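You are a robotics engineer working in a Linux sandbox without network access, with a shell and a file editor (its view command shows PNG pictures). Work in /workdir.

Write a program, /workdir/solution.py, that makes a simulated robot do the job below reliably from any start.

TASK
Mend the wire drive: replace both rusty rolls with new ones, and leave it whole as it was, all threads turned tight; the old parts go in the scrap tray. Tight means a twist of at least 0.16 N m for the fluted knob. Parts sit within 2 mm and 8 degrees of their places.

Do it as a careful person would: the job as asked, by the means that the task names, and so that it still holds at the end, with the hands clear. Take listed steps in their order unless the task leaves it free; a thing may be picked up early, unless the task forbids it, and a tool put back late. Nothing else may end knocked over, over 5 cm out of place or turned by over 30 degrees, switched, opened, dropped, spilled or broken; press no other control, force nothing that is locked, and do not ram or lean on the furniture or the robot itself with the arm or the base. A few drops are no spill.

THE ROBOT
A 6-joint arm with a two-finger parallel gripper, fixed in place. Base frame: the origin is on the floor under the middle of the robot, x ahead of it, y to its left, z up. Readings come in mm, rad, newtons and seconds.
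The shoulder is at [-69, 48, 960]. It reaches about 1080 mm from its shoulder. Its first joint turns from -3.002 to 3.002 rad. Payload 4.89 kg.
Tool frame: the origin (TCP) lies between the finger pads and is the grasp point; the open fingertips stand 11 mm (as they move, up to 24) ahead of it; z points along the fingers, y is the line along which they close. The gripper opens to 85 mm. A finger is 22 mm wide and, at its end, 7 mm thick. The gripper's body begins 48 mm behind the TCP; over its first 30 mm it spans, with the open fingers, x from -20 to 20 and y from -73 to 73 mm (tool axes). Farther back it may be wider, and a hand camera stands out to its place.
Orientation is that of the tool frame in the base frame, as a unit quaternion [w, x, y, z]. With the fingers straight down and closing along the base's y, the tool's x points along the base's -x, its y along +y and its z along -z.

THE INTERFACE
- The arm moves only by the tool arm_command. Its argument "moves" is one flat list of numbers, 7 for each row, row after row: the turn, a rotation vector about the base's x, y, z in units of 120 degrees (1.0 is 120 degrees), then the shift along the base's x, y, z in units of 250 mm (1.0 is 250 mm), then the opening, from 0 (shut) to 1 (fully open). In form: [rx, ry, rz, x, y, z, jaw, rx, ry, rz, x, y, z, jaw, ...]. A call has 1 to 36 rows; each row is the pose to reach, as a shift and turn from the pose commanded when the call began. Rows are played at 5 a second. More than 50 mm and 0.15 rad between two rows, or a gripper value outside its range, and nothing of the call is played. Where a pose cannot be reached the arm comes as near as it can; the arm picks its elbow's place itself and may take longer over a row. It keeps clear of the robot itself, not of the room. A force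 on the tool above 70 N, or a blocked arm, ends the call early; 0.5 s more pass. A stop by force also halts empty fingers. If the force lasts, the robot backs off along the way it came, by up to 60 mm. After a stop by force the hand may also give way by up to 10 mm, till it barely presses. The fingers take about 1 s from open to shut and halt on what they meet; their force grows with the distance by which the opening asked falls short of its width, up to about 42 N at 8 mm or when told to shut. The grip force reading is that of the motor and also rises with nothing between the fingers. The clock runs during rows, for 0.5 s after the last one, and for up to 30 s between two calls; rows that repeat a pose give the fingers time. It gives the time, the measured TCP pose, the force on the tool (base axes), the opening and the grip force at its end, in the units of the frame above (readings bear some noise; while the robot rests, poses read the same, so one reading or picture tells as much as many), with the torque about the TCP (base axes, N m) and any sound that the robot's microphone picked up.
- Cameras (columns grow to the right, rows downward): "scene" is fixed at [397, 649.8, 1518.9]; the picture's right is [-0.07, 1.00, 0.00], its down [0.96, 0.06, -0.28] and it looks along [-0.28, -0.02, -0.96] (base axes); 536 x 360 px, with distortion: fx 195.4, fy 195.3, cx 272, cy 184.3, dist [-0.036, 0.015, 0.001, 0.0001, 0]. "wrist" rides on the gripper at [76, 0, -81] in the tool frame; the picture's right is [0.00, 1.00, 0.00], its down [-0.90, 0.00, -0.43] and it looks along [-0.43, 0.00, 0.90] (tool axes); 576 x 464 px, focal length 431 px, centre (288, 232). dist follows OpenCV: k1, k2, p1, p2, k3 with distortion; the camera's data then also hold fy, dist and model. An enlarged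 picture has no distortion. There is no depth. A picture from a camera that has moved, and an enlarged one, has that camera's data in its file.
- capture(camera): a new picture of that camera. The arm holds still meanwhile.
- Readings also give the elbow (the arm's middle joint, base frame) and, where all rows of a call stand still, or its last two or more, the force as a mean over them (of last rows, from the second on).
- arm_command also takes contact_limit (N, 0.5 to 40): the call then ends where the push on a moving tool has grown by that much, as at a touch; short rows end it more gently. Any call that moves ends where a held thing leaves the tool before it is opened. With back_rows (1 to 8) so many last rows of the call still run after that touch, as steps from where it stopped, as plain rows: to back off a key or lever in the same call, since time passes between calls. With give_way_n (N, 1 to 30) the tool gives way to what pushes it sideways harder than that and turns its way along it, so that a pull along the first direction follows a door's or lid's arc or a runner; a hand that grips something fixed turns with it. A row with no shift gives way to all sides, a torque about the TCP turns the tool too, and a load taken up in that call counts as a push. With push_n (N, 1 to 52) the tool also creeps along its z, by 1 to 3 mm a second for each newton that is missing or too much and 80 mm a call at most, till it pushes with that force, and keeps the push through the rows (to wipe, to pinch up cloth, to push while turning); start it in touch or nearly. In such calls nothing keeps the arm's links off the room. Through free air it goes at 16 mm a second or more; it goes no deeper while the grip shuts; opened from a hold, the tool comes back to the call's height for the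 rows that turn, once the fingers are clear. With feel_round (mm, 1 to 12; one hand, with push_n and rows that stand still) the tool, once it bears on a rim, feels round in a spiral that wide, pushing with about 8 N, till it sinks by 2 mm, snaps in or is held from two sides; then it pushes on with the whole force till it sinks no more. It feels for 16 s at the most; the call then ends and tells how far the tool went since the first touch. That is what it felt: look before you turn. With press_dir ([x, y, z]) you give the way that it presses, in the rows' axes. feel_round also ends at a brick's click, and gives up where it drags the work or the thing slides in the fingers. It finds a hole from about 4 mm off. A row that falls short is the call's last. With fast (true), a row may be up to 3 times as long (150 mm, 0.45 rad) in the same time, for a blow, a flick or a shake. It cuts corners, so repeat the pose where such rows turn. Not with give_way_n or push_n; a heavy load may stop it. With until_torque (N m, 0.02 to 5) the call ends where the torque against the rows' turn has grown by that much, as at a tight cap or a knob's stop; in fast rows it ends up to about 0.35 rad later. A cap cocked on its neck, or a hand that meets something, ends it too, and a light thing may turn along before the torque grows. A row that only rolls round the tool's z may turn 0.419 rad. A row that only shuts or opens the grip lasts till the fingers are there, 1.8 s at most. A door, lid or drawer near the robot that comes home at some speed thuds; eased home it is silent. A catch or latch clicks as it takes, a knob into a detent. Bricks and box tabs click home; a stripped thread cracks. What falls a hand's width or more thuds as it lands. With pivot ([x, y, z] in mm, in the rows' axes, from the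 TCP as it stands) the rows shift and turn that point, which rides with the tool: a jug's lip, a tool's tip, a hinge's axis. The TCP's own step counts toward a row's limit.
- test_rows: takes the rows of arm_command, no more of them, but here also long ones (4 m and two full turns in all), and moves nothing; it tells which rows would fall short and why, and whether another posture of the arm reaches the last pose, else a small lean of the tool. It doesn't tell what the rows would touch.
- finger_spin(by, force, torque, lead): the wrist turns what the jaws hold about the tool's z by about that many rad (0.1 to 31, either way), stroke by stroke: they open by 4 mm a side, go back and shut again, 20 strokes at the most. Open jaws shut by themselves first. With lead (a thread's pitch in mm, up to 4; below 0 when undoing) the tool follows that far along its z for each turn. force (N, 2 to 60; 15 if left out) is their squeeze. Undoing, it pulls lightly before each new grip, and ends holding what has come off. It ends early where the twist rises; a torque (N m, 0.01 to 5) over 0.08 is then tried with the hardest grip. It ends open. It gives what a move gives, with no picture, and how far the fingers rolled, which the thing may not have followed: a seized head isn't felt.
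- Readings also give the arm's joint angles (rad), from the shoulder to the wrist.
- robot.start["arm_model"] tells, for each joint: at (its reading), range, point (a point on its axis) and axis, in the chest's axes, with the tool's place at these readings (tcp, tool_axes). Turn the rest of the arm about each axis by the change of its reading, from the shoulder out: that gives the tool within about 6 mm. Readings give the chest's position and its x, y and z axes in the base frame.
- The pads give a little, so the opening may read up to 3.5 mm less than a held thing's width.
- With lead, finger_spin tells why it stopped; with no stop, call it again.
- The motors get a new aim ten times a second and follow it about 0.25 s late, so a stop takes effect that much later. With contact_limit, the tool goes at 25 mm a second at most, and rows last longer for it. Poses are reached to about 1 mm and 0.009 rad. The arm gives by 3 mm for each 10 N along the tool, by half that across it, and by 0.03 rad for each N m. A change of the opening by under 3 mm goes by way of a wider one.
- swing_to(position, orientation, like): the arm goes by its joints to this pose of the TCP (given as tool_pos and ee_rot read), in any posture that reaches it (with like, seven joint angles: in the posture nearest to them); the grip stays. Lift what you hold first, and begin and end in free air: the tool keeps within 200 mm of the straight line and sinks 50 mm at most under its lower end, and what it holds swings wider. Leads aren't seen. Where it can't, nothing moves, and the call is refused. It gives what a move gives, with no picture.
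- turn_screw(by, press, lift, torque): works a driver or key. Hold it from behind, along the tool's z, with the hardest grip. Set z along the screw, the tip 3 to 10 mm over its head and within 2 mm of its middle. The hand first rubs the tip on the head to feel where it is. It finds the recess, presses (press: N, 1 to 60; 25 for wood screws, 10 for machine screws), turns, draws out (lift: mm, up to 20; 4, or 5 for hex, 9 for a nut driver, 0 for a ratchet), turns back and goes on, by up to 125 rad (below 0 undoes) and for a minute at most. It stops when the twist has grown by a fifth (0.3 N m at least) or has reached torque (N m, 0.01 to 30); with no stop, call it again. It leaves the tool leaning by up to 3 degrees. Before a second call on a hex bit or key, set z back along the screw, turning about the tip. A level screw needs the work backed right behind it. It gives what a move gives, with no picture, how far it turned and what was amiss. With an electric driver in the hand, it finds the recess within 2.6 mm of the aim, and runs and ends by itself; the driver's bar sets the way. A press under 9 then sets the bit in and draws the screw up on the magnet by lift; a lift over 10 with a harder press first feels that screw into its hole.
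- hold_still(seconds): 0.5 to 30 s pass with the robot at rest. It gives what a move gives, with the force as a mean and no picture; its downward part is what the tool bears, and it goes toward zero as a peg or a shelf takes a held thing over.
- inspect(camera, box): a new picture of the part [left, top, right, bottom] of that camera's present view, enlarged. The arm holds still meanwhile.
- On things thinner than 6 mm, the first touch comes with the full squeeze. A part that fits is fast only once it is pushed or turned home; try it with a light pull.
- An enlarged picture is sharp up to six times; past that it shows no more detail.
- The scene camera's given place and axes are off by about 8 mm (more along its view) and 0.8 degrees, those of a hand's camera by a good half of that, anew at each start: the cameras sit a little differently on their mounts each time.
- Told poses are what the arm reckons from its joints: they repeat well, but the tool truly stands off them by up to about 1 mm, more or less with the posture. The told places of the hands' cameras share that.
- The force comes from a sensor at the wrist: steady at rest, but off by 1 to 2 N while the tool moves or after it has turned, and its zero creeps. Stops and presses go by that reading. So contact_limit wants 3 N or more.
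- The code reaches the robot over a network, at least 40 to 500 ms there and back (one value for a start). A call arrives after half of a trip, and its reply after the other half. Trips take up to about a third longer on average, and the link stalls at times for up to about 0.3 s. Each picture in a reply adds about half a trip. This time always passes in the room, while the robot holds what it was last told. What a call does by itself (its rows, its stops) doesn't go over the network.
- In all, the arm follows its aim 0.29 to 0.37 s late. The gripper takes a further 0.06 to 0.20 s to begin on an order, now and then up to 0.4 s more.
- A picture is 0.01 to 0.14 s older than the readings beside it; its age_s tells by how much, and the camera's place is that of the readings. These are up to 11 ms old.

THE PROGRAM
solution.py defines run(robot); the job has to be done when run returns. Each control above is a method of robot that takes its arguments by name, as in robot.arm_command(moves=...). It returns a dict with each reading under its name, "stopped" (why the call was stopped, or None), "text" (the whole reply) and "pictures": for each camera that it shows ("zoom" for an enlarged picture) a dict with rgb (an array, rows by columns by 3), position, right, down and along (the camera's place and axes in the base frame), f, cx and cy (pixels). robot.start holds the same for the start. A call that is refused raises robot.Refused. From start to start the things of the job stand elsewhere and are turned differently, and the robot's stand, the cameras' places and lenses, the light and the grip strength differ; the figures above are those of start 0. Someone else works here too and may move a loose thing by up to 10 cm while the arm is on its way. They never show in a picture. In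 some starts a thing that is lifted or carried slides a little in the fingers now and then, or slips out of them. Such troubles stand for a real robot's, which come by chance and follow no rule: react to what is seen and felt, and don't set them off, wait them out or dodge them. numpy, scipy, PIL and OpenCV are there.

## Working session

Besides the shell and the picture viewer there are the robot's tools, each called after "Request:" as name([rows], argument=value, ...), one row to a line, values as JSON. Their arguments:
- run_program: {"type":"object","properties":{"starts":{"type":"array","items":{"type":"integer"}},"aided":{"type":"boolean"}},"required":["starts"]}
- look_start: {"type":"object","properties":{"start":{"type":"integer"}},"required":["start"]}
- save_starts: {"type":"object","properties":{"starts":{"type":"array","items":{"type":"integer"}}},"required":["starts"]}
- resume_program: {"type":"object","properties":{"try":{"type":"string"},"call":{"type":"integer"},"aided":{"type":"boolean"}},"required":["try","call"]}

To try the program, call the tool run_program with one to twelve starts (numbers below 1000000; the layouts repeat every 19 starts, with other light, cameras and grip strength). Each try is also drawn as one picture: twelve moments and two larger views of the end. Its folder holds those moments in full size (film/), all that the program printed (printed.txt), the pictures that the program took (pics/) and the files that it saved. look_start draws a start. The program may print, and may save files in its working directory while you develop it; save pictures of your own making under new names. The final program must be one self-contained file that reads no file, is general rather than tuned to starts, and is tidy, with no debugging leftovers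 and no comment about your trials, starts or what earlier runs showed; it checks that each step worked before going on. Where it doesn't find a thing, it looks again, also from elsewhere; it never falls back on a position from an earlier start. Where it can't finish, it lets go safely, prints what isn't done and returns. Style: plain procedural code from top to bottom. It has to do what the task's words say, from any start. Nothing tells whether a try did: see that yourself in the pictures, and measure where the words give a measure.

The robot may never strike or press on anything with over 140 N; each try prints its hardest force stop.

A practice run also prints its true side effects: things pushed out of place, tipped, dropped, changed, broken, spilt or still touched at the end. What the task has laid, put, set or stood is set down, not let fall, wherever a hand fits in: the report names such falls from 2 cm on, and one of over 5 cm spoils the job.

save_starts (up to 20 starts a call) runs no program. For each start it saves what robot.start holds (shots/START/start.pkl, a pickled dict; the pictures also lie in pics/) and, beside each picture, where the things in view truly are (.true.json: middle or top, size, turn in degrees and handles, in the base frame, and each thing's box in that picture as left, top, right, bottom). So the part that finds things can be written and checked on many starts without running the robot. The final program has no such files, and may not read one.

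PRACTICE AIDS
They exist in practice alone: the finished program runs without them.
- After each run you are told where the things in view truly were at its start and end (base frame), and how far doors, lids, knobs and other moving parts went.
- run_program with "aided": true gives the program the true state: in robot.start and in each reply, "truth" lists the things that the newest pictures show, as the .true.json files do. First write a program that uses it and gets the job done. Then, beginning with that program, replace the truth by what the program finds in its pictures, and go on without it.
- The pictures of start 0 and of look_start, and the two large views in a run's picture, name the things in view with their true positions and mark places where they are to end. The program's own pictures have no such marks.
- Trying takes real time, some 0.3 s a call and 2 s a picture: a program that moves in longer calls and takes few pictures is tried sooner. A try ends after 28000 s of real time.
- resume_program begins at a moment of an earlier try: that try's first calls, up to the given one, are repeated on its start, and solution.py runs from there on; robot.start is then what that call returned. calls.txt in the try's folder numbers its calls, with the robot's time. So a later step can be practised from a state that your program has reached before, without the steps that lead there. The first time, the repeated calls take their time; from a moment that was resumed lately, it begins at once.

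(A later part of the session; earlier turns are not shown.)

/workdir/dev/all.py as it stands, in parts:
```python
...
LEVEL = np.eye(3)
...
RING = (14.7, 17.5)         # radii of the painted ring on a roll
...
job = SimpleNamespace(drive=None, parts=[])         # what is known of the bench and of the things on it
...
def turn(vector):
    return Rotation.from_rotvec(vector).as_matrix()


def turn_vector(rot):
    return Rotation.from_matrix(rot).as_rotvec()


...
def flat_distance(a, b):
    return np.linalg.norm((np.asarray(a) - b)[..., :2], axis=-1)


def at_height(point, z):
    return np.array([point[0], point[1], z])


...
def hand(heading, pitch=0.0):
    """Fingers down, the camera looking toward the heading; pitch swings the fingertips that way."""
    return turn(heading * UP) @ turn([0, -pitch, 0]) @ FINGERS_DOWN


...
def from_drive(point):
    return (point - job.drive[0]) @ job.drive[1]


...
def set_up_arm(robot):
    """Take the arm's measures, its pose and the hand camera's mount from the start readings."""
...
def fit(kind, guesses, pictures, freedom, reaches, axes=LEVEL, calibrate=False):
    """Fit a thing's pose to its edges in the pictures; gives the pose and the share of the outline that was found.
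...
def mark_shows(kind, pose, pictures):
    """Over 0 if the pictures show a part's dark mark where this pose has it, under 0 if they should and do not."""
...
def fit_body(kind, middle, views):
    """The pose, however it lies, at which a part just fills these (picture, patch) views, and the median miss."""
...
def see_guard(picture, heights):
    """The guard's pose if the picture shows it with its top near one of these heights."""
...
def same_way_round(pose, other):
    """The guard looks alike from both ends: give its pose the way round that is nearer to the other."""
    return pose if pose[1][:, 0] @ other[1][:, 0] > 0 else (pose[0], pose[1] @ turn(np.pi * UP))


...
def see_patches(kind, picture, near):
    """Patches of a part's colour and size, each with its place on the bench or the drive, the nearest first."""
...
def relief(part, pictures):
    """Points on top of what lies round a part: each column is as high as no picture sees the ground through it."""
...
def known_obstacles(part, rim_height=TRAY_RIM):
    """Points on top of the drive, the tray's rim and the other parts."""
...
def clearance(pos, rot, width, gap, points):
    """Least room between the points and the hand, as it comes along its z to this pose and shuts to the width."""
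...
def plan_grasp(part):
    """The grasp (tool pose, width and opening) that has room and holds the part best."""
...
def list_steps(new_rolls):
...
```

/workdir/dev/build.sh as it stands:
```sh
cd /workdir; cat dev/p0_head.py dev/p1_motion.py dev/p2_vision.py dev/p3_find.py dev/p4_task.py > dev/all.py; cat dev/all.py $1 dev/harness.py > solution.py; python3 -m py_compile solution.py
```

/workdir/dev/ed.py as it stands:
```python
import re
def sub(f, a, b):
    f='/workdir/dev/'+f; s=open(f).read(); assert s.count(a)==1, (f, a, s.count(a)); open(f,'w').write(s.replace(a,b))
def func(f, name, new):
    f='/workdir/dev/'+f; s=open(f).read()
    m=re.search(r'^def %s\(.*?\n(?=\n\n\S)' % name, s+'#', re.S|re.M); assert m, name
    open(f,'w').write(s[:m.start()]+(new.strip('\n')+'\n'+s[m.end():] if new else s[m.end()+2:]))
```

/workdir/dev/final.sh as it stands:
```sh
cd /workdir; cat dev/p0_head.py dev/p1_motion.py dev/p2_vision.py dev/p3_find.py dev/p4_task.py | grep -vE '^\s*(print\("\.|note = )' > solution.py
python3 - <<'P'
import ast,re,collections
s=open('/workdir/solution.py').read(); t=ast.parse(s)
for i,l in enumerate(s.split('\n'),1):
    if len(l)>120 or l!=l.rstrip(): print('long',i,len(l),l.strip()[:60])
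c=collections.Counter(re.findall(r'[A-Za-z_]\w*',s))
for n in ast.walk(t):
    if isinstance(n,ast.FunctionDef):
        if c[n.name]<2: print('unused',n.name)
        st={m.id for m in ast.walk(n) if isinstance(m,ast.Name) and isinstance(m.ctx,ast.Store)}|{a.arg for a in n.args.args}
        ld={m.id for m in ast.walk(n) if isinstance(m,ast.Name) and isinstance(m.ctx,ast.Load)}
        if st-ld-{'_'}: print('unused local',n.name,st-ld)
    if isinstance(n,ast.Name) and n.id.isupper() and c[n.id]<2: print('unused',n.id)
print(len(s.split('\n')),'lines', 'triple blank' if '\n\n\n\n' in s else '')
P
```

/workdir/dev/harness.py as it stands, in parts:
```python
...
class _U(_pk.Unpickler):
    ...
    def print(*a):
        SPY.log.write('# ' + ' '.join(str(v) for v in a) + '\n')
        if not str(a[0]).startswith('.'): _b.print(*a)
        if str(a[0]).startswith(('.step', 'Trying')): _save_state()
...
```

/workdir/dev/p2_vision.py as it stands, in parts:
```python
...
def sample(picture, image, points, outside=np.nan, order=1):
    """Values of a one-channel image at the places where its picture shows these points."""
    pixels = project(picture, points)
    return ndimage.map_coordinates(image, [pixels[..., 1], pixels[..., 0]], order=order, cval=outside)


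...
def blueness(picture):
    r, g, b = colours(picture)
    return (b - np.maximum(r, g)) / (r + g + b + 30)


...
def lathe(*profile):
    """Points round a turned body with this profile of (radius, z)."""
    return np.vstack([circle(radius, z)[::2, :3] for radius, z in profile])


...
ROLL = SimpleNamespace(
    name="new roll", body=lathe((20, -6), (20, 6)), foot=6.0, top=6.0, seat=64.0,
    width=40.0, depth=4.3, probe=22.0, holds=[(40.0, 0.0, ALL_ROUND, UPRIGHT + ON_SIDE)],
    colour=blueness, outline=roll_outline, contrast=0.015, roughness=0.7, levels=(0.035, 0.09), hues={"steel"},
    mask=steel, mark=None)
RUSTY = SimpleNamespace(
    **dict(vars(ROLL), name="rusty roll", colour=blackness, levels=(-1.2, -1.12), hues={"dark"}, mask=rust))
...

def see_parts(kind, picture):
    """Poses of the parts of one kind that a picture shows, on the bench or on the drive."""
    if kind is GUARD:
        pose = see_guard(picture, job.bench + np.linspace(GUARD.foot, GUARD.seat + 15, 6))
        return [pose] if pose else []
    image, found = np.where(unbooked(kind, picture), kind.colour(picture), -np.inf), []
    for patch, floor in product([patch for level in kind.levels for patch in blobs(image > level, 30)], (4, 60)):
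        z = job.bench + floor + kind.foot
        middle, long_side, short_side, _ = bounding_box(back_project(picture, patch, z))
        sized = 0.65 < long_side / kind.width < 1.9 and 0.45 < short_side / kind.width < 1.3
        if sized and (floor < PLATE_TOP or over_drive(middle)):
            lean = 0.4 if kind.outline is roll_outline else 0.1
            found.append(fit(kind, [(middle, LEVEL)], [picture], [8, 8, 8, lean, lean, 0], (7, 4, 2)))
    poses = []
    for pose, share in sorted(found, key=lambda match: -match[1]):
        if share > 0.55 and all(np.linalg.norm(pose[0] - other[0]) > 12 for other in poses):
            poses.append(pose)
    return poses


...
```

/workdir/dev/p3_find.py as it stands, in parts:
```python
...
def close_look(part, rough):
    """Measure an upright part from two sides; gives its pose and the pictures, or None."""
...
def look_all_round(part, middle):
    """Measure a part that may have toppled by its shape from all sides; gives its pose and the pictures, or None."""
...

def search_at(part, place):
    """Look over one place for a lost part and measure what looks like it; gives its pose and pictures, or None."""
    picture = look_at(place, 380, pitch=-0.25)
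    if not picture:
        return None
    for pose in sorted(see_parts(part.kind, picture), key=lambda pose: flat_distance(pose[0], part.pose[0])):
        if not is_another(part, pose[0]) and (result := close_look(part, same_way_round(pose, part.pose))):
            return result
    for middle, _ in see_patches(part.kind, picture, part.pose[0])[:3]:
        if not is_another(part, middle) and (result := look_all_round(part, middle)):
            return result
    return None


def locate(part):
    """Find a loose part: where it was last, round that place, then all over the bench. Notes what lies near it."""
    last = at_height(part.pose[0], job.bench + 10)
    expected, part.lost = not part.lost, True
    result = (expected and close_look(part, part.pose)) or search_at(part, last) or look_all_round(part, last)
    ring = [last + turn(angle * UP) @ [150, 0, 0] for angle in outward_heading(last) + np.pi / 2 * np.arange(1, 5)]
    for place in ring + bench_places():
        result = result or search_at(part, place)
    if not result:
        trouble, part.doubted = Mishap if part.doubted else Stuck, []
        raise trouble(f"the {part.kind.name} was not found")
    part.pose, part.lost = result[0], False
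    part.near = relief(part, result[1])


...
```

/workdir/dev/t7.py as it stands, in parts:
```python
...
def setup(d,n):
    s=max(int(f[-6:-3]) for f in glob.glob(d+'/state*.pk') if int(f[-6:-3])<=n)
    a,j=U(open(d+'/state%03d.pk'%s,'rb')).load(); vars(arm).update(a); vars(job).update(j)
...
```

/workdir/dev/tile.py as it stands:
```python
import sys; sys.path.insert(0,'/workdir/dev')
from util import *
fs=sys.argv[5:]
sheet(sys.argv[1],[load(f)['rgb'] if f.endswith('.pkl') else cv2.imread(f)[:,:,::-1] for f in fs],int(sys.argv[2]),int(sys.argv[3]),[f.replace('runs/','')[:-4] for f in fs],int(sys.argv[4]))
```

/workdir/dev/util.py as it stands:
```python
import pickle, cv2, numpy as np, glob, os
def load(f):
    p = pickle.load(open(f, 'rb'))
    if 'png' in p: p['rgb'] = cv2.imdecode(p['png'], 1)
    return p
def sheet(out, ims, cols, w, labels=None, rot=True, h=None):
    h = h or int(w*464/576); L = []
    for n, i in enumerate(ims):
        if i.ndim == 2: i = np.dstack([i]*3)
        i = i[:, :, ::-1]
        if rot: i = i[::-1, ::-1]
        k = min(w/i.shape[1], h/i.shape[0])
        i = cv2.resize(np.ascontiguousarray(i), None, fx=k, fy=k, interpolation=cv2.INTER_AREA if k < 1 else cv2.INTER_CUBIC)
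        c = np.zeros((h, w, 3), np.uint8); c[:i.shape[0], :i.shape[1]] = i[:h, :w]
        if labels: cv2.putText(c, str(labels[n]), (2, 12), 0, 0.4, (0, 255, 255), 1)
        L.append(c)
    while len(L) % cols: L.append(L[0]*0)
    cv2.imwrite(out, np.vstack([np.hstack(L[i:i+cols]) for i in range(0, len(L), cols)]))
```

```bash
cd /workdir && python3 - <<'P'
import glob,re
for d in sorted(glob.glob('runs/029_*')+glob.glob('runs/031_*')):
    out=[];cur=[];zero=[]
    txt=open(d+'/log.txt').read()
    for l in txt.split('\n'):
        m=re.match(r'\d+ (\S+) .* Tz(\S+) g',l)
        if not m: continue
        if m[1].endswith('tighten'): cur.append(float(m[2]))
        elif cur and m[1].endswith(('tighten>twist','tighten>set_gap')): zero.append(float(m[2]))
        elif cur: out.append(round(sorted(cur)[-2]-sum(zero)/len(zero),2)); cur=[];zero=[]
    print(d[5:],out,'CRACK' if 'crack' in txt else '')
P
grep -n "Trying" -A110 runs/031_start212/log.txt | grep -v "look_at" | cut -c1-170 | head -24; grep -c unscrew runs/031_start212/log.txt runs/029_start212/log.txt;  grep -c look_at runs/031_start212/log.txt runs/029_start212/log.txt
```

```text
029_start202 [0.41, 0.4] 
029_start203 [0.38, 0.32] 
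029_start206 [0.31, 0.36] 
029_start208 [0.36, 0.39] 
029_start212 [0.4, 0.37] 
029_start300 [0.35, 0.35] 
029_start301 [0.35, 0.42] 
029_start302 [0.35, 0.34] 
029_start303 [0.37, 0.37] 
029_start304 [0.36, 0.4] 
029_start305 [0.34, 0.32] 
029_start306 [0.36, 0.33] 
031_start103 [0.34, 0.39] 
031_start107 [0.34, 0.33] 
031_start17 [0.36, 0.38] 
031_start2 [0.34, 0.35] 
031_start202 [0.38, 0.38] 
031_start203 [0.33, 0.37] 
031_start206 [0.33, 0.37] 
031_start208 [0.34, 0.33] 
031_start212 [0.32, 0.39] 
031_start300 [0.39, 0.36] 
031_start304 [0.38, 0.42] 
187:# Trying again: the rusty roll left the fingers.
188-164 back_off>set_gap t382 [119.7, 646.3, 831.5] h124 l0 F[0.5, 0.3, -0.3] Tz-0.01 g8.1 
189-165 back_off>move t384 [119.5, 646.3, 901.4] h124 l0 F[-0.2, 0.2, -0.4] Tz0.0 g8.1 
190-166 scrap>find_tray>travel>move t388 [361.1, 559.3, 899.9] h45 l0 F[1.8, 0.1, -0.3] Tz0.14 g8.1 
191-167 scrap>find_tray>snap PIC
192-# .tray [354.9 552.6 739.8] 45.0
203-# .close rusty roll [ 89.6 659.1 750.6] body [ 0.24 -0.44  0.86] 3.91 4
212-# .close rusty roll [ 90.6 657.6 752.1] body [ 0.54 -0.47  0.7 ] 2.1 4
227-# .close rusty roll [ 89.7 659.1 750.2] body [ 0.24 -0.42  0.87] 3.97 4
250-# .close rusty roll [ 91.8 660.3 752.6] body [0.73 0.39 0.56] 3.82 4
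261-# .close rusty roll [ 89.7 659.6 749.4] body [-0.73 -0.57  0.37] 2.85 4
274-# .close rusty roll [ 89.6 659.7 750.3] 14.5 0.996031746031746 0.0
275-# .plan rusty roll 6.2 1.4 [-0.21 -0.13 -0.97] (40.0, 54.0)
276-244 scrap>pick>take_from_bench>travel>move t543 [98.6, 665.4, 790.8] h30 l15 F[1.9, 0.9, 1.1] Tz0.13 g54.3 
277-245 scrap>pick>take_from_bench>last_look>snap PIC
278-# .confirm rusty roll [0.21 0.11 0.  ] 1.0
279-246 scrap>pick>take_from_bench>creep t545 [93.6, 662.0, 767.6] h30 l15 F[-0.2, 0.0, -0.1] Tz0.0 g54.3 
280-247 scrap>pick>take_from_bench>set_gap t547 [93.6, 662.0, 767.7] h30 l15 F[0.0, -0.2, -0.2] Tz0.01 g38.7 
281-248 scrap>pick>take_from_bench>lift_clear>move t549 [96.7, 664.2, 782.8] h30 l15 F[-0.2, 0.1, -1.9] Tz0.0 g38.7 
282-249 scrap>carry>move t556 [360.7, 577.8, 808.6] h45 l0 F[-0.6, -0.4, -1.9] Tz-0.04 g38.7 
283-250 scrap>set_down>move t558 [360.7, 577.8, 808.5] h45 l0 F[-0.6, -0.5, -1.8] Tz-0.03 g38.7 
284-251 scrap>set_down>creep t561 [360.5, 578.4, 767.8] h45 l0 F[0.3, -0.1, -0.4] Tz0.02 g38.7 stopped in row 14: the force on the tool changed
285-252 scrap>set_down>creep t562 [360.5, 578.4, 767.8] h45 l0 F[0.2, 0.0, -0.2] Tz0.02 g38.7 
286-253 scrap>release>set_gap t564 [360.5, 578.4, 767.9] h45 l0 F[0.0, -0.1, -0.4] Tz0.01 g48.0 
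runs/031_start212/log.txt:74
runs/029_start212/log.txt:74
runs/031_start212/log.txt:94
runs/029_start212/log.txt:18
```

```bash
cd /workdir/dev && sed -n 193,274p ../runs/031_start212/log.txt | grep PIC | awk '{print $1,$2}' | sed 's/scrap>locate>//; s/>look_at>snap//' | tr '\n' ';'; cat > t10.py <<'P'
import sys; sys.argv=sys.argv[:1]
from t7 import *
d='../runs/031_start212'; setup(d,169)
print()
for n in (169,171,173,175,177,179,181,183,185,187):
    p=load(d+'/v%03d.pkl'%n)
    print(n,[x[0].round(0) for x in see_parts(RUSTY,p)])
P
python3 t10.py; cd ..; R=runs/031_start212; python3 dev/tile.py dev/s.png 4 340 1 $R/v169.pkl $R/v171.pkl $R/v173.pkl $R/v175.pkl
```

```text
169 search_at;171 search_at>look_all_round;173 search_at>look_all_round;175 search_at>look_all_round;177 search_at>look_all_round;179 look_all_round;181 look_all_round;183 look_all_round;185 look_all_round;187 search_at;189 search_at>close_look;191 search_at>close_look;193 search_at>look_all_round;195 search_at>look_all_round;197 search_at>look_all_round;199 search_at>look_all_round;201 search_at>look_all_round;203 search_at>look_all_round;205 search_at>look_all_round;207 search_at>look_all_round;209 search_at>look_all_round;211 search_at>look_all_round;213 search_at;215 search_at>look_all_round;217 search_at>look_all_round;219 search_at>look_all_round;221 search_at>look_all_round;223 search_at;225 search_at>look_all_round;227 search_at>look_all_round;229 search_at>look_all_round;231 search_at>look_all_round;233 search_at>look_all_round;235 search_at>look_all_round;237 search_at>look_all_round;239 search_at;241 search_at>close_look;243 search_at>close_look;
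169 []
171 [array([ 89., 659., 750.])]
173 [array([ 90., 660., 749.])]
175 [array([ 90., 660., 749.])]
177 [array([ 90., 659., 749.])]
179 [array([ 89., 660., 750.])]
181 [array([ 89., 660., 749.])]
183 [array([ 90., 660., 749.])]
185 [array([ 90., 660., 749.])]
187 [array([ 51., 893., 759.])]
```

View /workdir/dev/s.png

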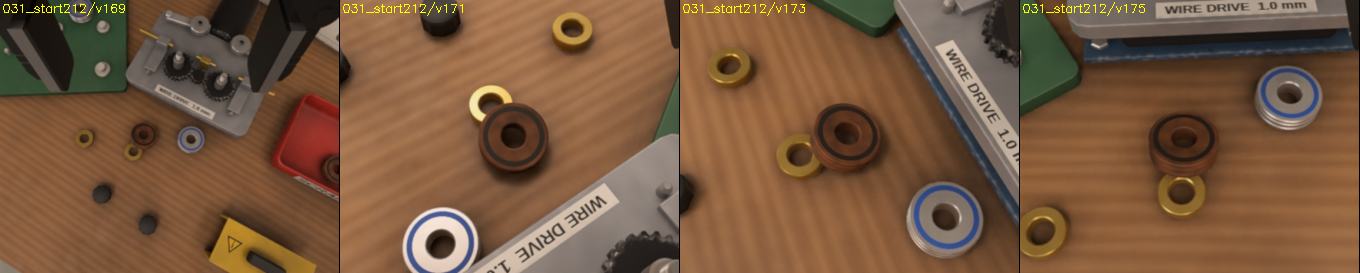

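```bash
cd /workdir/dev && python3 - <<'P'
from ed import *
sub('p2_vision.py','''def see_parts(kind, picture):''','''def ring_is_blue(pose, picture):
    return sample(picture, blueness(picture), pose[0] + lathe((np.mean(RING), ROLL.top)) @ pose[1].T, 0).max() > 0.035


def see_parts(kind, picture):''')
sub('p2_vision.py','''            poses.append(pose)
    return poses
''','''            poses.append(pose)
    return [pose for pose in poses if not (kind is RUSTY and ring_is_blue(pose, picture))]
''')
sub('p3_find.py','''def search_at(part, place):''','''def examine(part, middle):
    """Measure what may be the part at this place: a roll by its ring if that shows, otherwise by its shape."""
    return (part.kind.outline is roll_outline and close_look(part, (middle, LEVEL))) or look_all_round(part, middle)


def search_at(part, place):''')
sub('p3_find.py','''(result := look_all_round(part, middle))''','''(result := examine(part, middle))''')
sub('p3_find.py','''or look_all_round(part, last)''','''or examine(part, last)''')
P
cd ..; bash dev/build.sh; cd dev; python3 t10.py; cat > t11.py <<'P'
import sys; sys.argv=sys.argv[:1]
from t7 import *
from multiprocessing import Pool
def one(d):
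    res=[]; L=[l.split() for l in open(d+'/log.txt') if 'PIC' in l and ('survey' in l or 'find_tray' in l or 'close_look' in l or 'search_at' in l)]
    setup(d,30); job.parts=[]; real=A.ring_is_blue
    for l in L[:16]:
        p=load(d+'/v%03d.pkl'%int(l[0])); A.ring_is_blue=lambda *a:False
        for pose in see_parts(RUSTY,p):
            t=min([t for t in p['truth'] if 'centre' in t],key=lambda t:flat_distance(t['centre'],pose[0]))
            res.append((t['name'] if flat_distance(t['centre'],pose[0])<20 else 'nothing',bool(real(pose,p))))
    A.ring_is_blue=real
    return res
import collections
with Pool(4) as P: print(collections.Counter(sum(P.map(one,sorted(glob.glob('../runs/031_*')+glob.glob('../runs/026_*')+glob.glob('../runs/029_start3*'))),[])))
P
python3 t11.py
```

```text
169 []
171 [array([ 89., 659., 750.])]
173 [array([ 90., 660., 749.])]
175 [array([ 90., 660., 749.])]
177 [array([ 90., 659., 749.])]
179 [array([ 89., 660., 750.])]
181 [array([ 89., 660., 749.])]
183 [array([ 90., 660., 749.])]
185 [array([ 90., 660., 749.])]
187 []
Counter({('rusty roll', False): 154, ('nothing', False): 7, ('new roll', True): 4, ('brass collar', False): 1, ('new roll', False): 1})
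```

```bash
cd /workdir/dev && sed -i "s/^            res.append(.*/&\n            if res[-1][0]!='rusty roll' and not res[-1][1]: print(d[-12:],l[0],l[1][-30:],res[-1],from_drive(pose[0]).round(0),t['name'],round(flat_distance(t['centre'],pose[0])),flush=True)/" t11.py && python3 t11.py
```

```text
026_start103 21 survey_bench>look_at>snap ('nothing', False) [-26. 158. -40.] green roll board 99
026_start108 19 survey_bench>look_at>snap ('nothing', False) [ -3. 293. -35.] green roll board 67
029_start304 74 >locate>search_at>look_at>snap ('brass collar', False) [  3. -32.  61.] brass collar 3
029_start306 179 >locate>search_at>look_at>snap ('new roll', False) [ 23. 220.  78.] new roll 8
s/031_start2 19 survey_bench>look_at>snap ('nothing', False) [ 15. 140. -41.] green roll board 99
031_start103 21 survey_bench>look_at>snap ('nothing', False) [-27. 158. -38.] green roll board 100
031_start208 33 rch_at>close_look>look_at>snap ('nothing', False) [ 34. 214. -34.] green roll board 77
031_start203 208 locate>close_look>look_at>snap ('nothing', False) [164. 214. -35.] new roll 73
031_start304 186 locate>close_look>look_at>snap ('nothing', False) [ -6. 308. -32.] new roll 44
Counter({('rusty roll', False): 154, ('nothing', False): 7, ('new roll', True): 4, ('brass collar', False): 1, ('new roll', False): 1})
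```

```bash
cd /workdir && bash dev/final.sh && python3 -m py_compile solution.py && diff dev/final_027.py solution.py; grep -n "print(\|open(\|truth" solution.py
```

```text
1438 lines 
359c359
<     return np.minimum(2 * g - r - b, r - b) / (r + g + b + 30)
---
>     return np.maximum(np.minimum(2 * g - r - b, r - b) / (r + g + b + 30), -0.03)
556c556
< # levels: thresholds of that colour; mask: where a picture may show any of it;
---
> # levels: thresholds of that colour; mask: where a picture may show any of it; hues: what it may be mistaken by;
567c567
<     colour=darkness, outline=guard_outline, contrast=0.05, roughness=0.7,
---
>     colour=darkness, outline=guard_outline, contrast=0.05, roughness=0.7, hues={"yellow", "dark"},
572c572
<     colour=blackness, outline=knob_outline, contrast=0.04, roughness=1.0, levels=(-1.2, -1.12),
---
>     colour=blackness, outline=knob_outline, contrast=0.04, roughness=1.0, levels=(-1.2, -1.12), hues={"dark"},
577c577
<     colour=yellowness, outline=collar_outline, contrast=0.025, roughness=0.7, levels=(0.04, 0.08),
---
>     colour=yellowness, outline=collar_outline, contrast=0.025, roughness=0.7, levels=(0.04, 0.08), hues={"yellow"},
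582,583c582,585
<     colour=blueness, outline=roll_outline, contrast=0.015, roughness=0.7, levels=(0.035, 0.09), mask=steel, mark=None)
< RUSTY = SimpleNamespace(**dict(vars(ROLL), name="rusty roll", colour=blackness, levels=(-1.2, -1.12), mask=rust))
---
>     colour=blueness, outline=roll_outline, contrast=0.015, roughness=0.7, levels=(0.035, 0.09), hues={"steel"},
>     mask=steel, mark=None)
> RUSTY = SimpleNamespace(
>     **dict(vars(ROLL), name="rusty roll", colour=blackness, levels=(-1.2, -1.12), hues={"dark"}, mask=rust))
631,632c633,634
<         if not part.lost and (part.kind is kind or not part.seated):
<             pixels = project(picture, part.pose[0] + 1.12 * kind.body @ part.pose[1].T)
---
>         if not part.lost and (part.kind is kind or (part.kind.hues & kind.hues and not part.seated)):
>             pixels = project(picture, part.pose[0] + 1.12 * part.kind.body @ part.pose[1].T)
636a639,642
> def ring_is_blue(pose, picture):
>     return sample(picture, blueness(picture), pose[0] + lathe((np.mean(RING), ROLL.top)) @ pose[1].T, 0).max() > 0.035
> 
> 
654c660
<     return poses
---
>     return [pose for pose in poses if not (kind is RUSTY and ring_is_blue(pose, picture))]
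767c773
<     """Whether a sighting is a like part, the drive's pinion or brass wire guide, or what has twice misled the hand."""
---
>     """Whether a sighting is a like part, the pinion or a brass wire guide, or what has twice misled the hand."""
769c775
<     known += [on_drive(0, 0, 55), on_drive(20, 0, 64)]
---
>     known += [on_drive(0, 0, 55)] + [on_drive(20, y, 64) for y in (-84, 0, 84)]
821a828,832
> def examine(part, middle):
>     """Measure what may be the part at this place: a roll by its ring if that shows, otherwise by its shape."""
>     return (part.kind.outline is roll_outline and close_look(part, (middle, LEVEL))) or look_all_round(part, middle)
> 
> 
831c842
<         if not is_another(part, middle) and (result := look_all_round(part, middle)):
---
>         if not is_another(part, middle) and (result := examine(part, middle)):
840c851
<     result = (expected and close_look(part, part.pose)) or search_at(part, last) or look_all_round(part, last)
---
>     result = (expected and close_look(part, part.pose)) or search_at(part, last) or examine(part, last)
1367:            print(f"Trying again: {mishap}.")
1421:        print(f"The hand could not be cleared: {trouble}.")
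1434:        print("Done: both rolls are new, the knobs are tight and the guard is back on.")
1436:        print(f"Stopped, since {trouble}. Not done: {', '.join(step[0] for step in steps)}.")
```

Request:
run_program(starts=[1000,1001,1002,1003,1004,1005,1006,1007,1008,1009,1010,1011])

```text
start 1000: the program ran to its end; ended at 989 s after 431 calls; force stops 0; side effects: none; picture: runs/032_start1000/film.png
truly, at the start (base frame, mm): new roll middle [251.0, 592.0, 746.0], turned 31.0 degrees; new roll middle [69.0, 750.0, 746.0], turned 11.0 degrees; roll guard middle [329.0, 640.0, 824.0], turned -45.0 degrees; roll scrap top [495.0, 481.0, 744.0], turned -45.0 degrees; scrap tray middle [495.0, 481.0, 757.0], turned -45.0 degrees
truly, at the end (base frame, mm): brass collar middle [306.0, 662.0, 814.0], turned -47.0 degrees; new roll middle [306.0, 663.0, 804.0], turned 32.0 degrees; fluted knob middle [306.0, 663.0, 826.0], turned 22.0 degrees; roll guard middle [329.0, 640.0, 824.0], turned -45.0 degrees; scrap tray middle [495.0, 481.0, 757.0], turned -45.0 degrees; green roll board middle [199.0, 848.0, 752.0], turned -45.0 degrees; leaflet middle [632.0, 786.0, 873.0], turned -50.0 degrees
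Trying again: the knob left the fingers.
Done: both rolls are new, the knobs are tight and the guard is back on.

start 1001: the program ran to its end; ended at 168 s after 73 calls; force stops 11, the hardest at 93 N; side effects: none; picture: runs/032_start1001/film.png
truly, at the start (base frame, mm): new roll middle [636.0, -8.0, 746.0], turned 38.0 degrees; new roll middle [830.0, 2.0, 758.0], turned 8.0 degrees; roll guard middle [735.0, -230.0, 824.0], turned -90.0 degrees; roll scrap top [740.0, -460.0, 744.0], turned -90.0 degrees; scrap tray middle [740.0, -460.0, 757.0], turned -90.0 degrees
truly, at the end (base frame, mm): new roll middle [636.0, -8.0, 746.0], turned 38.0 degrees; brass collar middle [735.0, -198.0, 814.0], turned -90.0 degrees; new roll middle [830.0, 2.0, 758.0], turned 8.0 degrees; fluted knob middle [735.0, -198.0, 826.0], turned -91.0 degrees; fluted knob middle [735.0, -262.0, 826.0], turned -74.0 degrees; roll guard middle [628.0, -232.0, 771.0], turned -89.0 degrees; rusty roll middle [735.0, -198.0, 804.0], turned -90.0 degrees; rusty roll middle [735.0, -262.0, 804.0], turned -90.0 degrees; roll scrap top [740.0, -460.0, 744.0], turned -90.0 degrees; scrap tray middle [740.0, -460.0, 757.0], turned -90.0 degrees; green roll board middle [798.0, 53.0, 752.0], turned -90.0 degrees; leaflet middle [1068.0, -235.0, 873.0], turned -86.0 degrees
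Trying again: the guard left the fingers.
Trying again: the arm did not get to its goal.
Trying again: the arm did not get to its goal.
Trying again: the arm did not get to its goal.
Trying again: the arm did not get to its goal.
Trying again: the arm did not get to its goal.
Trying again: the arm did not get to its goal.
Trying again: the arm did not get to its goal.
Trying again: the arm did not get to its goal.
Trying again: the arm did not get to its goal.
Trying again: the arm did not get to its goal.
Trying again: the arm did not get to its goal.
Stopped, since too many tries failed. Not done: take the guard off, take a knob off, take a knob off, take a collar off, take a collar off, scrap a rusty roll, scrap a rusty roll, fit a new roll, fit a new roll, put a collar back, put a collar back, screw a knob tight, screw a knob tight, put the guard back.

start 1002: the program ran to its end; ended at 851 s after 418 calls; force stops 0; side effects: none; picture: runs/032_start1002/film.png
truly, at the start (base frame, mm): new roll middle [481.0, 518.0, 753.0], turned 131.0 degrees; new roll middle [496.0, 582.0, 753.0], turned -112.0 degrees; roll guard middle [535.0, 320.0, 824.0], turned -90.0 degrees; roll scrap top [540.0, 90.0, 744.0], turned -90.0 degrees
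truly, at the end (base frame, mm): new roll middle [535.0, 352.0, 804.0], turned 62.0 degrees; brass collar middle [535.0, 352.0, 814.0], turned -91.0 degrees; fluted knob middle [535.0, 352.0, 826.0], turned -86.0 degrees; roll guard middle [535.0, 320.0, 824.0], turned -90.0 degrees; rusty roll middle [520.0, 76.0, 750.0], turned 180.0 degrees; green roll board middle [611.0, 529.0, 752.0], turned -103.0 degrees; scrap tray middle [540.0, 90.0, 757.0], turned -90.0 degrees; leaflet middle [905.0, 308.0, 873.0], turned -91.0 degrees
Done: both rolls are new, the knobs are tight and the guard is back on.

start 1003: the program ran to its end; ended at 870 s after 423 calls; force stops 0; side effects: none; picture: runs/032_start1003/film.png
truly, at the start (base frame, mm): new roll middle [536.0, 760.0, 746.0], turned -165.0 degrees; new roll middle [570.0, 641.0, 746.0], turned -2.0 degrees; brass collar middle [635.0, 438.0, 814.0], turned -90.0 degrees; roll guard middle [635.0, 470.0, 824.0], turned -90.0 degrees; rusty roll middle [635.0, 438.0, 804.0], turned -90.0 degrees; roll scrap top [640.0, 240.0, 744.0], turned -90.0 degrees; scrap tray middle [640.0, 240.0, 757.0], turned -90.0 degrees
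truly, at the end (base frame, mm): new roll middle [635.0, 502.0, 804.0], turned 179.0 degrees; brass collar middle [635.0, 502.0, 814.0], turned -91.0 degrees; fluted knob middle [635.0, 502.0, 826.0], turned -80.0 degrees; roll guard middle [635.0, 470.0, 824.0], turned -91.0 degrees; rusty roll middle [665.0, 255.0, 750.0], turned 180.0 degrees; rusty roll middle [620.0, 228.0, 750.0], turned -180.0 degrees; roll scrap top [640.0, 240.0, 744.0], turned -90.0 degrees; scrap tray middle [640.0, 240.0, 757.0], turned -90.0 degrees; leaflet middle [958.0, 492.0, 873.0], turned -85.0 degrees; green roll board middle [709.0, 724.0, 752.0], turned -95.0 degrees
Trying again: the new roll is no longer where it was.
Done: both rolls are new, the knobs are tight and the guard is back on.

start 1004: the program ran to its end; ended at 931 s after 414 calls; force stops 0; side effects: none; picture: runs/032_start1004/film.png
truly, at the start (base frame, mm): new roll middle [624.0, 663.0, 758.0], turned -130.0 degrees; new roll middle [483.0, 515.0, 746.0], turned 48.0 degrees; roll guard middle [585.0, 370.0, 824.0], turned -90.0 degrees; rusty roll middle [585.0, 338.0, 804.0], turned -90.0 degrees; roll scrap top [590.0, 140.0, 744.0], turned -90.0 degrees; scrap tray middle [590.0, 140.0, 757.0], turned -90.0 degrees
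truly, at the end (base frame, mm): new roll middle [585.0, 402.0, 804.0], turned -120.0 degrees; brass collar middle [585.0, 402.0, 814.0], turned -91.0 degrees; fluted knob middle [585.0, 402.0, 826.0], turned -84.0 degrees; roll guard middle [585.0, 370.0, 824.0], turned -90.0 degrees; rusty roll middle [614.0, 155.0, 750.0], turned 180.0 degrees; rusty roll middle [569.0, 127.0, 750.0], turned 180.0 degrees; roll scrap top [590.0, 140.0, 744.0], turned -90.0 degrees; scrap tray middle [590.0, 140.0, 757.0], turned -90.0 degrees; green roll board middle [660.0, 586.0, 752.0], turned -92.0 degrees; leaflet middle [897.0, 360.0, 873.0], turned -89.0 degrees
Done: both rolls are new, the knobs are tight and the guard is back on.

start 1005: the program ran to its end; ended at 892 s after 449 calls; force stops 0; side effects: none; picture: runs/032_start1005/film.png
truly, at the start (base frame, mm): new roll middle [499.0, 720.0, 758.0], turned 108.0 degrees; new roll middle [555.0, 635.0, 758.0], turned -17.0 degrees; roll guard middle [535.0, 420.0, 824.0], turned -90.0 degrees; roll scrap top [540.0, 190.0, 744.0], turned -90.0 degrees
truly, at the end (base frame, mm): new roll middle [535.0, 452.0, 804.0], turned 117.0 degrees; brass collar middle [535.0, 452.0, 814.0], turned -92.0 degrees; fluted knob middle [535.0, 452.0, 826.0], turned -89.0 degrees; roll guard middle [535.0, 420.0, 824.0], turned 90.0 degrees; rusty roll middle [564.0, 203.0, 750.0], turned -180.0 degrees; rusty roll middle [520.0, 176.0, 750.0], turned -180.0 degrees; roll scrap top [540.0, 190.0, 744.0], turned -90.0 degrees; scrap tray middle [540.0, 190.0, 757.0], turned -90.0 degrees; green roll board middle [580.0, 652.0, 752.0], turned -102.0 degrees; leaflet middle [905.0, 314.0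, 873.0], turned -90.0 degrees
Trying again: the guard left the fingers.
Trying again: the guard is no longer where it was.
Done: both rolls are new, the knobs are tight and the guard is back on.

start 1006: the program ran to its end; ended at 932 s after 431 calls; force stops 0; side effects: none; picture: runs/032_start1006/film.png
truly, at the start (base frame, mm): new roll middle [537.0, 509.0, 753.0], turned -153.0 degrees; new roll middle [445.0, 669.0, 746.0], turned -56.0 degrees; roll guard middle [535.0, 370.0, 824.0], turned -90.0 degrees; roll scrap top [540.0, 140.0, 744.0], turned -90.0 degrees
truly, at the end (base frame, mm): brass collar middle [535.0, 402.0, 814.0], turned -93.0 degrees; new roll middle [535.0, 402.0, 804.0], turned -47.0 degrees; fluted knob middle [535.0, 402.0, 826.0], turned -78.0 degrees; roll guard middle [535.0, 370.0, 824.0], turned -90.0 degrees; rusty roll middle [564.0, 155.0, 750.0], turned 180.0 degrees; rusty roll middle [519.0, 128.0, 750.0], turned -180.0 degrees; roll scrap top [540.0, 140.0, 744.0], turned -90.0 degrees; scrap tray middle [540.0, 140.0, 757.0], turned -90.0 degrees; green roll board middle [625.0, 635.0, 752.0], turned -89.0 degrees; leaflet middle [882.0, 308.0, 873.0], turned -85.0 degrees
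Done: both rolls are new, the knobs are tight and the guard is back on.

start 1007: the program ran to its end; ended at 1110 s after 560 calls; force stops 0; side effects: none; picture: runs/032_start1007/film.png
truly, at the start (base frame, mm): new roll middle [673.0, 777.0, 758.0], turned 176.0 degrees; new roll middle [718.0, 619.0, 753.0], turned 156.0 degrees; roll guard middle [635.0, 470.0, 824.0], turned -90.0 degrees; rusty roll middle [635.0, 438.0, 804.0], turned -90.0 degrees; roll scrap top [640.0, 240.0, 744.0], turned -90.0 degrees; scrap tray middle [640.0, 240.0, 757.0], turned -90.0 degrees
truly, at the end (base frame, mm): brass collar middle [635.0, 502.0, 814.0], turned -91.0 degrees; new roll middle [635.0, 502.0, 804.0], turned -15.0 degrees; fluted knob middle [635.0, 502.0, 826.0], turned -86.0 degrees; roll guard middle [635.0, 470.0, 824.0], turned 90.0 degrees; rusty roll middle [663.0, 253.0, 750.0], turned -180.0 degrees; rusty roll middle [619.0, 225.0, 750.0], turned 179.0 degrees; roll scrap top [640.0, 240.0, 744.0], turned -90.0 degrees; scrap tray middle [640.0, 240.0, 757.0], turned -90.0 degrees; leaflet middle [964.0, 534.0, 873.0], turned -84.0 degrees; green roll board middle [706.0, 743.0, 752.0], turned -96.0 degrees
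Trying again: the guard left the fingers.
Trying again: the guard is no longer where it was.
Trying again: the guard is no longer where it was.
Trying again: the guard left the fingers.
Trying again: the guard had toppled.
Trying again: the guard had toppled.
Trying again: the guard is no longer where it was.
Trying again: the rusty roll left the fingers.
Done: both rolls are new, the knobs are tight and the guard is back on.

start 1008: the program ran to its end; ended at 908 s after 418 calls; force stops 0; side effects: none; picture: runs/032_start1008/film.png
truly, at the start (base frame, mm): new roll middle [498.0, 535.0, 754.0], turned -155.0 degrees; new roll middle [482.0, 740.0, 758.0], turned 87.0 degrees; roll guard middle [535.0, 420.0, 824.0], turned -90.0 degrees; roll scrap top [540.0, 190.0, 744.0], turned -90.0 degrees
truly, at the end (base frame, mm): brass collar middle [535.0, 452.0, 814.0], turned -92.0 degrees; new roll middle [535.0, 452.0, 804.0], turned 107.0 degrees; fluted knob middle [535.0, 452.0, 826.0], turned -89.0 degrees; roll guard middle [535.0, 420.0, 824.0], turned -89.0 degrees; rusty roll middle [519.0, 176.0, 750.0], turned 180.0 degrees; scrap tray middle [540.0, 190.0, 757.0], turned -90.0 degrees; leaflet middle [843.0, 343.0, 873.0], turned -73.0 degrees; green roll board middle [517.0, 681.0, 752.0], turned -61.0 degrees
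Done: both rolls are new, the knobs are tight and the guard is back on.

start 1009: the program ran to its end; ended at 909 s after 452 calls; force stops 0; side effects: none; picture: runs/032_start1009/film.png
truly, at the start (base frame, mm): new roll middle [641.0, 608.0, 758.0], turned 167.0 degrees; new roll middle [564.0, 627.0, 758.0], turned 141.0 degrees; roll guard middle [585.0, 320.0, 824.0], turned -90.0 degrees; rusty roll middle [585.0, 352.0, 804.0], turned -90.0 degrees; roll scrap top [590.0, 90.0, 744.0], turned -90.0 degrees
truly, at the end (base frame, mm): brass collar middle [585.0, 352.0, 814.0], turned -90.0 degrees; new roll middle [585.0, 352.0, 804.0], turned -167.0 degrees; fluted knob middle [585.0, 352.0, 826.0], turned 81.0 degrees; roll guard middle [585.0, 320.0, 824.0], turned -90.0 degrees; rusty roll middle [615.0, 104.0, 750.0], turned -180.0 degrees; rusty roll middle [570.0, 76.0, 750.0], turned 176.0 degrees; roll scrap top [590.0, 90.0, 744.0], turned -90.0 degrees; scrap tray middle [590.0, 90.0, 757.0], turned -90.0 degrees; green roll board middle [656.0, 541.0, 752.0], turned -84.0 degrees; leaflet middle [934.0, 348.0, 873.0], turned -84.0 degrees
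Trying again: the knob left the fingers.
Trying again: the knob left the fingers.
Done: both rolls are new, the knobs are tight and the guard is back on.

start 1010: the program ran to its end; ended at 921 s after 438 calls; force stops 0; side effects: none; picture: runs/032_start1010/film.png
truly, at the start (base frame, mm): new roll middle [48.0, 892.0, 758.0], turned -24.0 degrees; new roll middle [156.0, 634.0, 746.0], turned -18.0 degrees; roll guard middle [187.0, 711.0, 824.0], turned -45.0 degrees; roll scrap top [354.0, 552.0, 744.0], turned -45.0 degrees
truly, at the end (base frame, mm): new roll middle [165.0, 734.0, 804.0], turned 30.0 degrees; brass collar middle [165.0, 734.0, 814.0], turned -46.0 degrees; fluted knob middle [165.0, 733.0, 826.0], turned -31.0 degrees; roll guard middle [187.0, 711.0, 824.0], turned 134.0 degrees; rusty roll middle [359.0, 578.0, 750.0], turned -135.0 degrees; roll scrap top [354.0, 552.0, 744.0], turned -45.0 degrees; scrap tray middle [354.0, 552.0, 757.0], turned -45.0 degrees; leaflet middle [457.0, 845.0, 873.0], turned -55.0 degrees; green roll board middle [4.0, 872.0, 752.0], turned -15.0 degrees
Trying again: the guard left the fingers.
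Trying again: the guard is no longer where it was.
Done: both rolls are new, the knobs are tight and the guard is back on.

start 1011: the program ran to its end; ended at 994 s after 445 calls; force stops 0; side effects: none; picture: runs/032_start1011/film.png
truly, at the start (base frame, mm): new roll middle [419.0, 481.0, 746.0], turned -7.0 degrees; new roll middle [457.0, 400.0, 746.0], turned -112.0 degrees; roll guard middle [535.0, 370.0, 824.0], turned -90.0 degrees; roll scrap top [540.0, 140.0, 744.0], turned -90.0 degrees
truly, at the end (base frame, mm): new roll middle [535.0, 402.0, 804.0], turned 14.0 degrees; brass collar middle [535.0, 402.0, 814.0], turned -91.0 degrees; fluted knob middle [535.0, 402.0, 826.0], turned -82.0 degrees; roll guard middle [535.0, 370.0, 824.0], turned -90.0 degrees; rusty roll middle [564.0, 154.0, 750.0], turned -180.0 degrees; rusty roll middle [521.0, 126.0, 750.0], turned 174.0 degrees; roll scrap top [540.0, 140.0, 744.0], turned -90.0 degrees; scrap tray middle [540.0, 140.0, 757.0], turned -90.0 degrees; green roll board middle [590.0, 609.0, 752.0], turned -90.0 degrees; leaflet middle [859.0, 387.0, 873.0], turned -84.0 degrees
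Trying again: the collar left the fingers.
Trying again: the guard left the fingers.
Done: both rolls are new, the knobs are tight and the guard is back on.
```

View /workdir/runs/032_start1001/film.png

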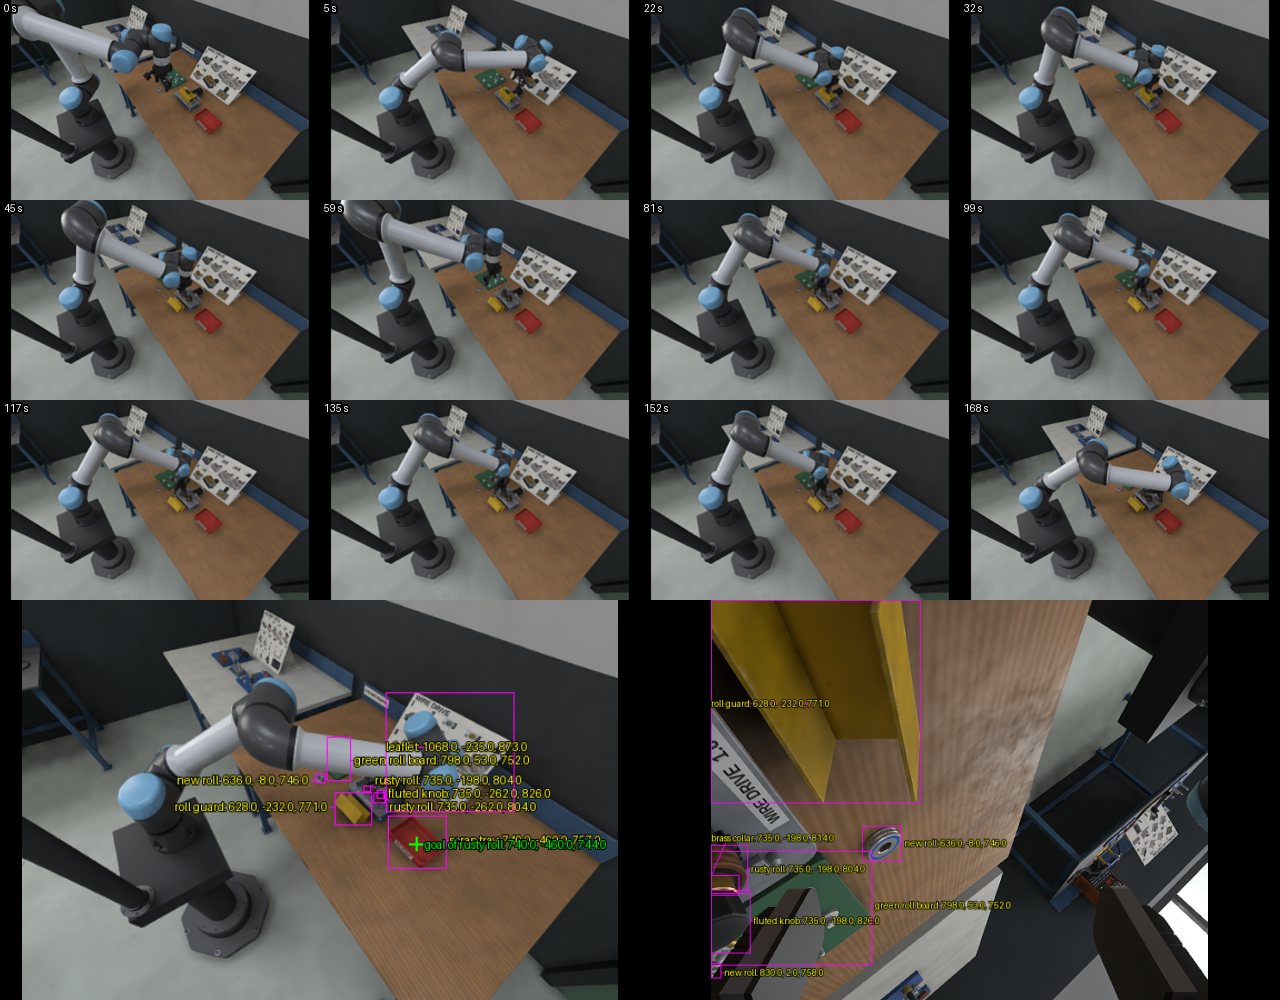

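```bash
cd /workdir && cp solution.py dev/final_032.py; sed -n 19,52p runs/032_start1001/calls.txt | tr '\n' ';'; ls runs/032_start1001/pics | grep png | tr '\n' ' '
```

```text
19 29.4 s capture;20 32.5 s arm_command;21 34.5 s arm_command;22 36.2 s arm_command;23 36.3 s capture;24 39.5 s arm_command;25 42.2 s arm_command;26 43.3 s arm_command;27 44.6 s arm_command;28 45.7 s arm_command;29 48.2 s arm_command;30 48.2 s capture;31 53.2 s arm_command;32 53.3 s capture;33 56.5 s arm_command;34 56.5 s capture;35 59.5 s arm_command;36 59.6 s capture;37 62.7 s arm_command;38 62.8 s capture;39 71.5 s arm_command;40 72.9 s arm_command;41 74.4 s arm_command;42 80.5 s arm_command;43 81.8 s arm_command;44 83.3 s arm_command;45 89.4 s arm_command;46 90.9 s arm_command;47 92.4 s arm_command;48 98.5 s arm_command;49 100.4 s arm_command;50 101.9 s arm_command;51 108.4 s arm_command;52 109.9 s arm_command;000_scene.png 000_wrist.png 001_scene.png 003_wrist.png 006_wrist.png 008_wrist.png 011_wrist.png 018_wrist.png 021_wrist.png 023_wrist.png 028_wrist.png 037_wrist.png 040_wrist.png 042_wrist.png 045_wrist.png 047_wrist.png 
```

```bash
cd /workdir/dev && cat > t12.py <<'P'
import sys,json,glob,importlib.util; import numpy as np, cv2
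spec=importlib.util.spec_from_file_location('A',sys.argv[1]); A=importlib.util.module_from_spec(spec); spec.loader.exec_module(A)
import pickle
from types import SimpleNamespace as NS
def pic(n):
    f=glob.glob('/workdir/runs/032_start1001/pics/%03d_*.png'%n)[0]; p={k:np.array(v) if isinstance(v,list) else v for k,v in json.load(open(f[:-3]+'json')).items()}
    p['rgb']=cv2.imread(f)[:,:,::-1].copy(); return p
A.set_up_arm(NS(start=pickle.load(open('/workdir/shots/13/start.pkl','rb'))))
A.job.bench=740.0
P=[pic(n) for n in (3,6,8,11)]
g=[A.see_guard(p,842+np.array([-8,0,8])) for p in P]; ref=(np.array([735,-230,842]),A.LEVEL)
g=[A.same_way_round(x,ref) for x in g]; g[0]=(A.at_height(g[0][0],842),A.turn(A.turn_vector(g[0][1])*A.UP))
gd,s=A.fit(A.GUARD,g,P,[20,20,0,0,0,0.1],(2,1.2,1),calibrate=True); print(gd[0],s)
A.job.drive=A.at_height(gd[0],740),gd[1]; A.job.tray=np.array([740,-460,740.]),A.turn(-np.pi/2*A.UP); A.job.work=A.hand(-np.pi/2)
A.list_steps([(np.array([636,-8,746.]),A.LEVEL),(np.array([830,2,758.]),A.LEVEL)])
G=A.job.parts[0]; G.lost=True; G.seated=False
p=pic(37); print('parts',A.see_parts(A.GUARD,p))
middle=A.see_patches(A.GUARD,p,G.pose[0])[0][0]; print(middle)
Q=[pic(n) for n in (40,42,45,47)]
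V=[(q,patch) for q in Q for place,patch in A.see_patches(A.GUARD,q,middle)[:1] if A.flat_distance(place,middle)<58]
pose,miss=A.fit_body(A.GUARD,middle,V); print('fit',len(V),A.from_drive(pose[0]).round(1),'z',pose[1][:,2].round(2),miss)
c=pose[0]-26*pose[1][:,2]
for k in range(4):
    r=pose[1]@A.turn([0,k*np.pi/2,0]); q=(c+26*r[:,2],r); print(r[:,2].round(1),[round(A.mark_shows(A.GUARD,q,[x]),2) for x in Q])
G.pose=pose; G.near=A.relief(G,Q); pl=A.plan_grasp(G); print(A.from_drive(pl[0]).round(),pl[1][:,2].round(2),pl[2:],A.clearance(*pl,A.known_obstacles(G)))
P
ls ../shots | tr '\n' ' '; python3 t12.py all.py; cd ..; P=runs/032_start1001/pics; python3 dev/tile.py dev/s.png 4 350 1 $P/040_wrist.png $P/042_wrist.png $P/045_wrist.png $P/047_wrist.png
```

```text
0 1 10 11 12 13 14 15 16 17 18 2 3 4 5 6 7 8 9 [ 735.96287407 -229.73548826  842.        ] 0.9107142857142857
parts []
[ 635.77502441 -238.06500244  769.        ]
fit 4 [-117.7   -1.9   16.3] z [-0.61 -0.03 -0.79] 0.607530196688181
[-0.6 -0.  -0.8] [np.float64(0.0), np.float64(0.0), np.float64(0.0), np.float64(0.0)]
[ 0.8  0.  -0.6] [np.float64(0.0), np.float64(0.0), np.float64(0.0), np.float64(0.0)]
[0.6 0.  0.8] [np.float32(-0.5), np.float32(-0.4), np.float32(-0.5), np.float32(-0.5)]
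[-0.8 -0.   0.6] [np.float32(-0.5), np.float32(-0.5), np.float32(-0.5), np.float32(-0.5)]
.plan guard -26.2 24.4 [-0.52  0.55 -0.65] (58.0, 72.0)
[-86.  -9.  57.] [-0.52  0.55 -0.65] (58.0, 72.0) -26.244253447269543
```

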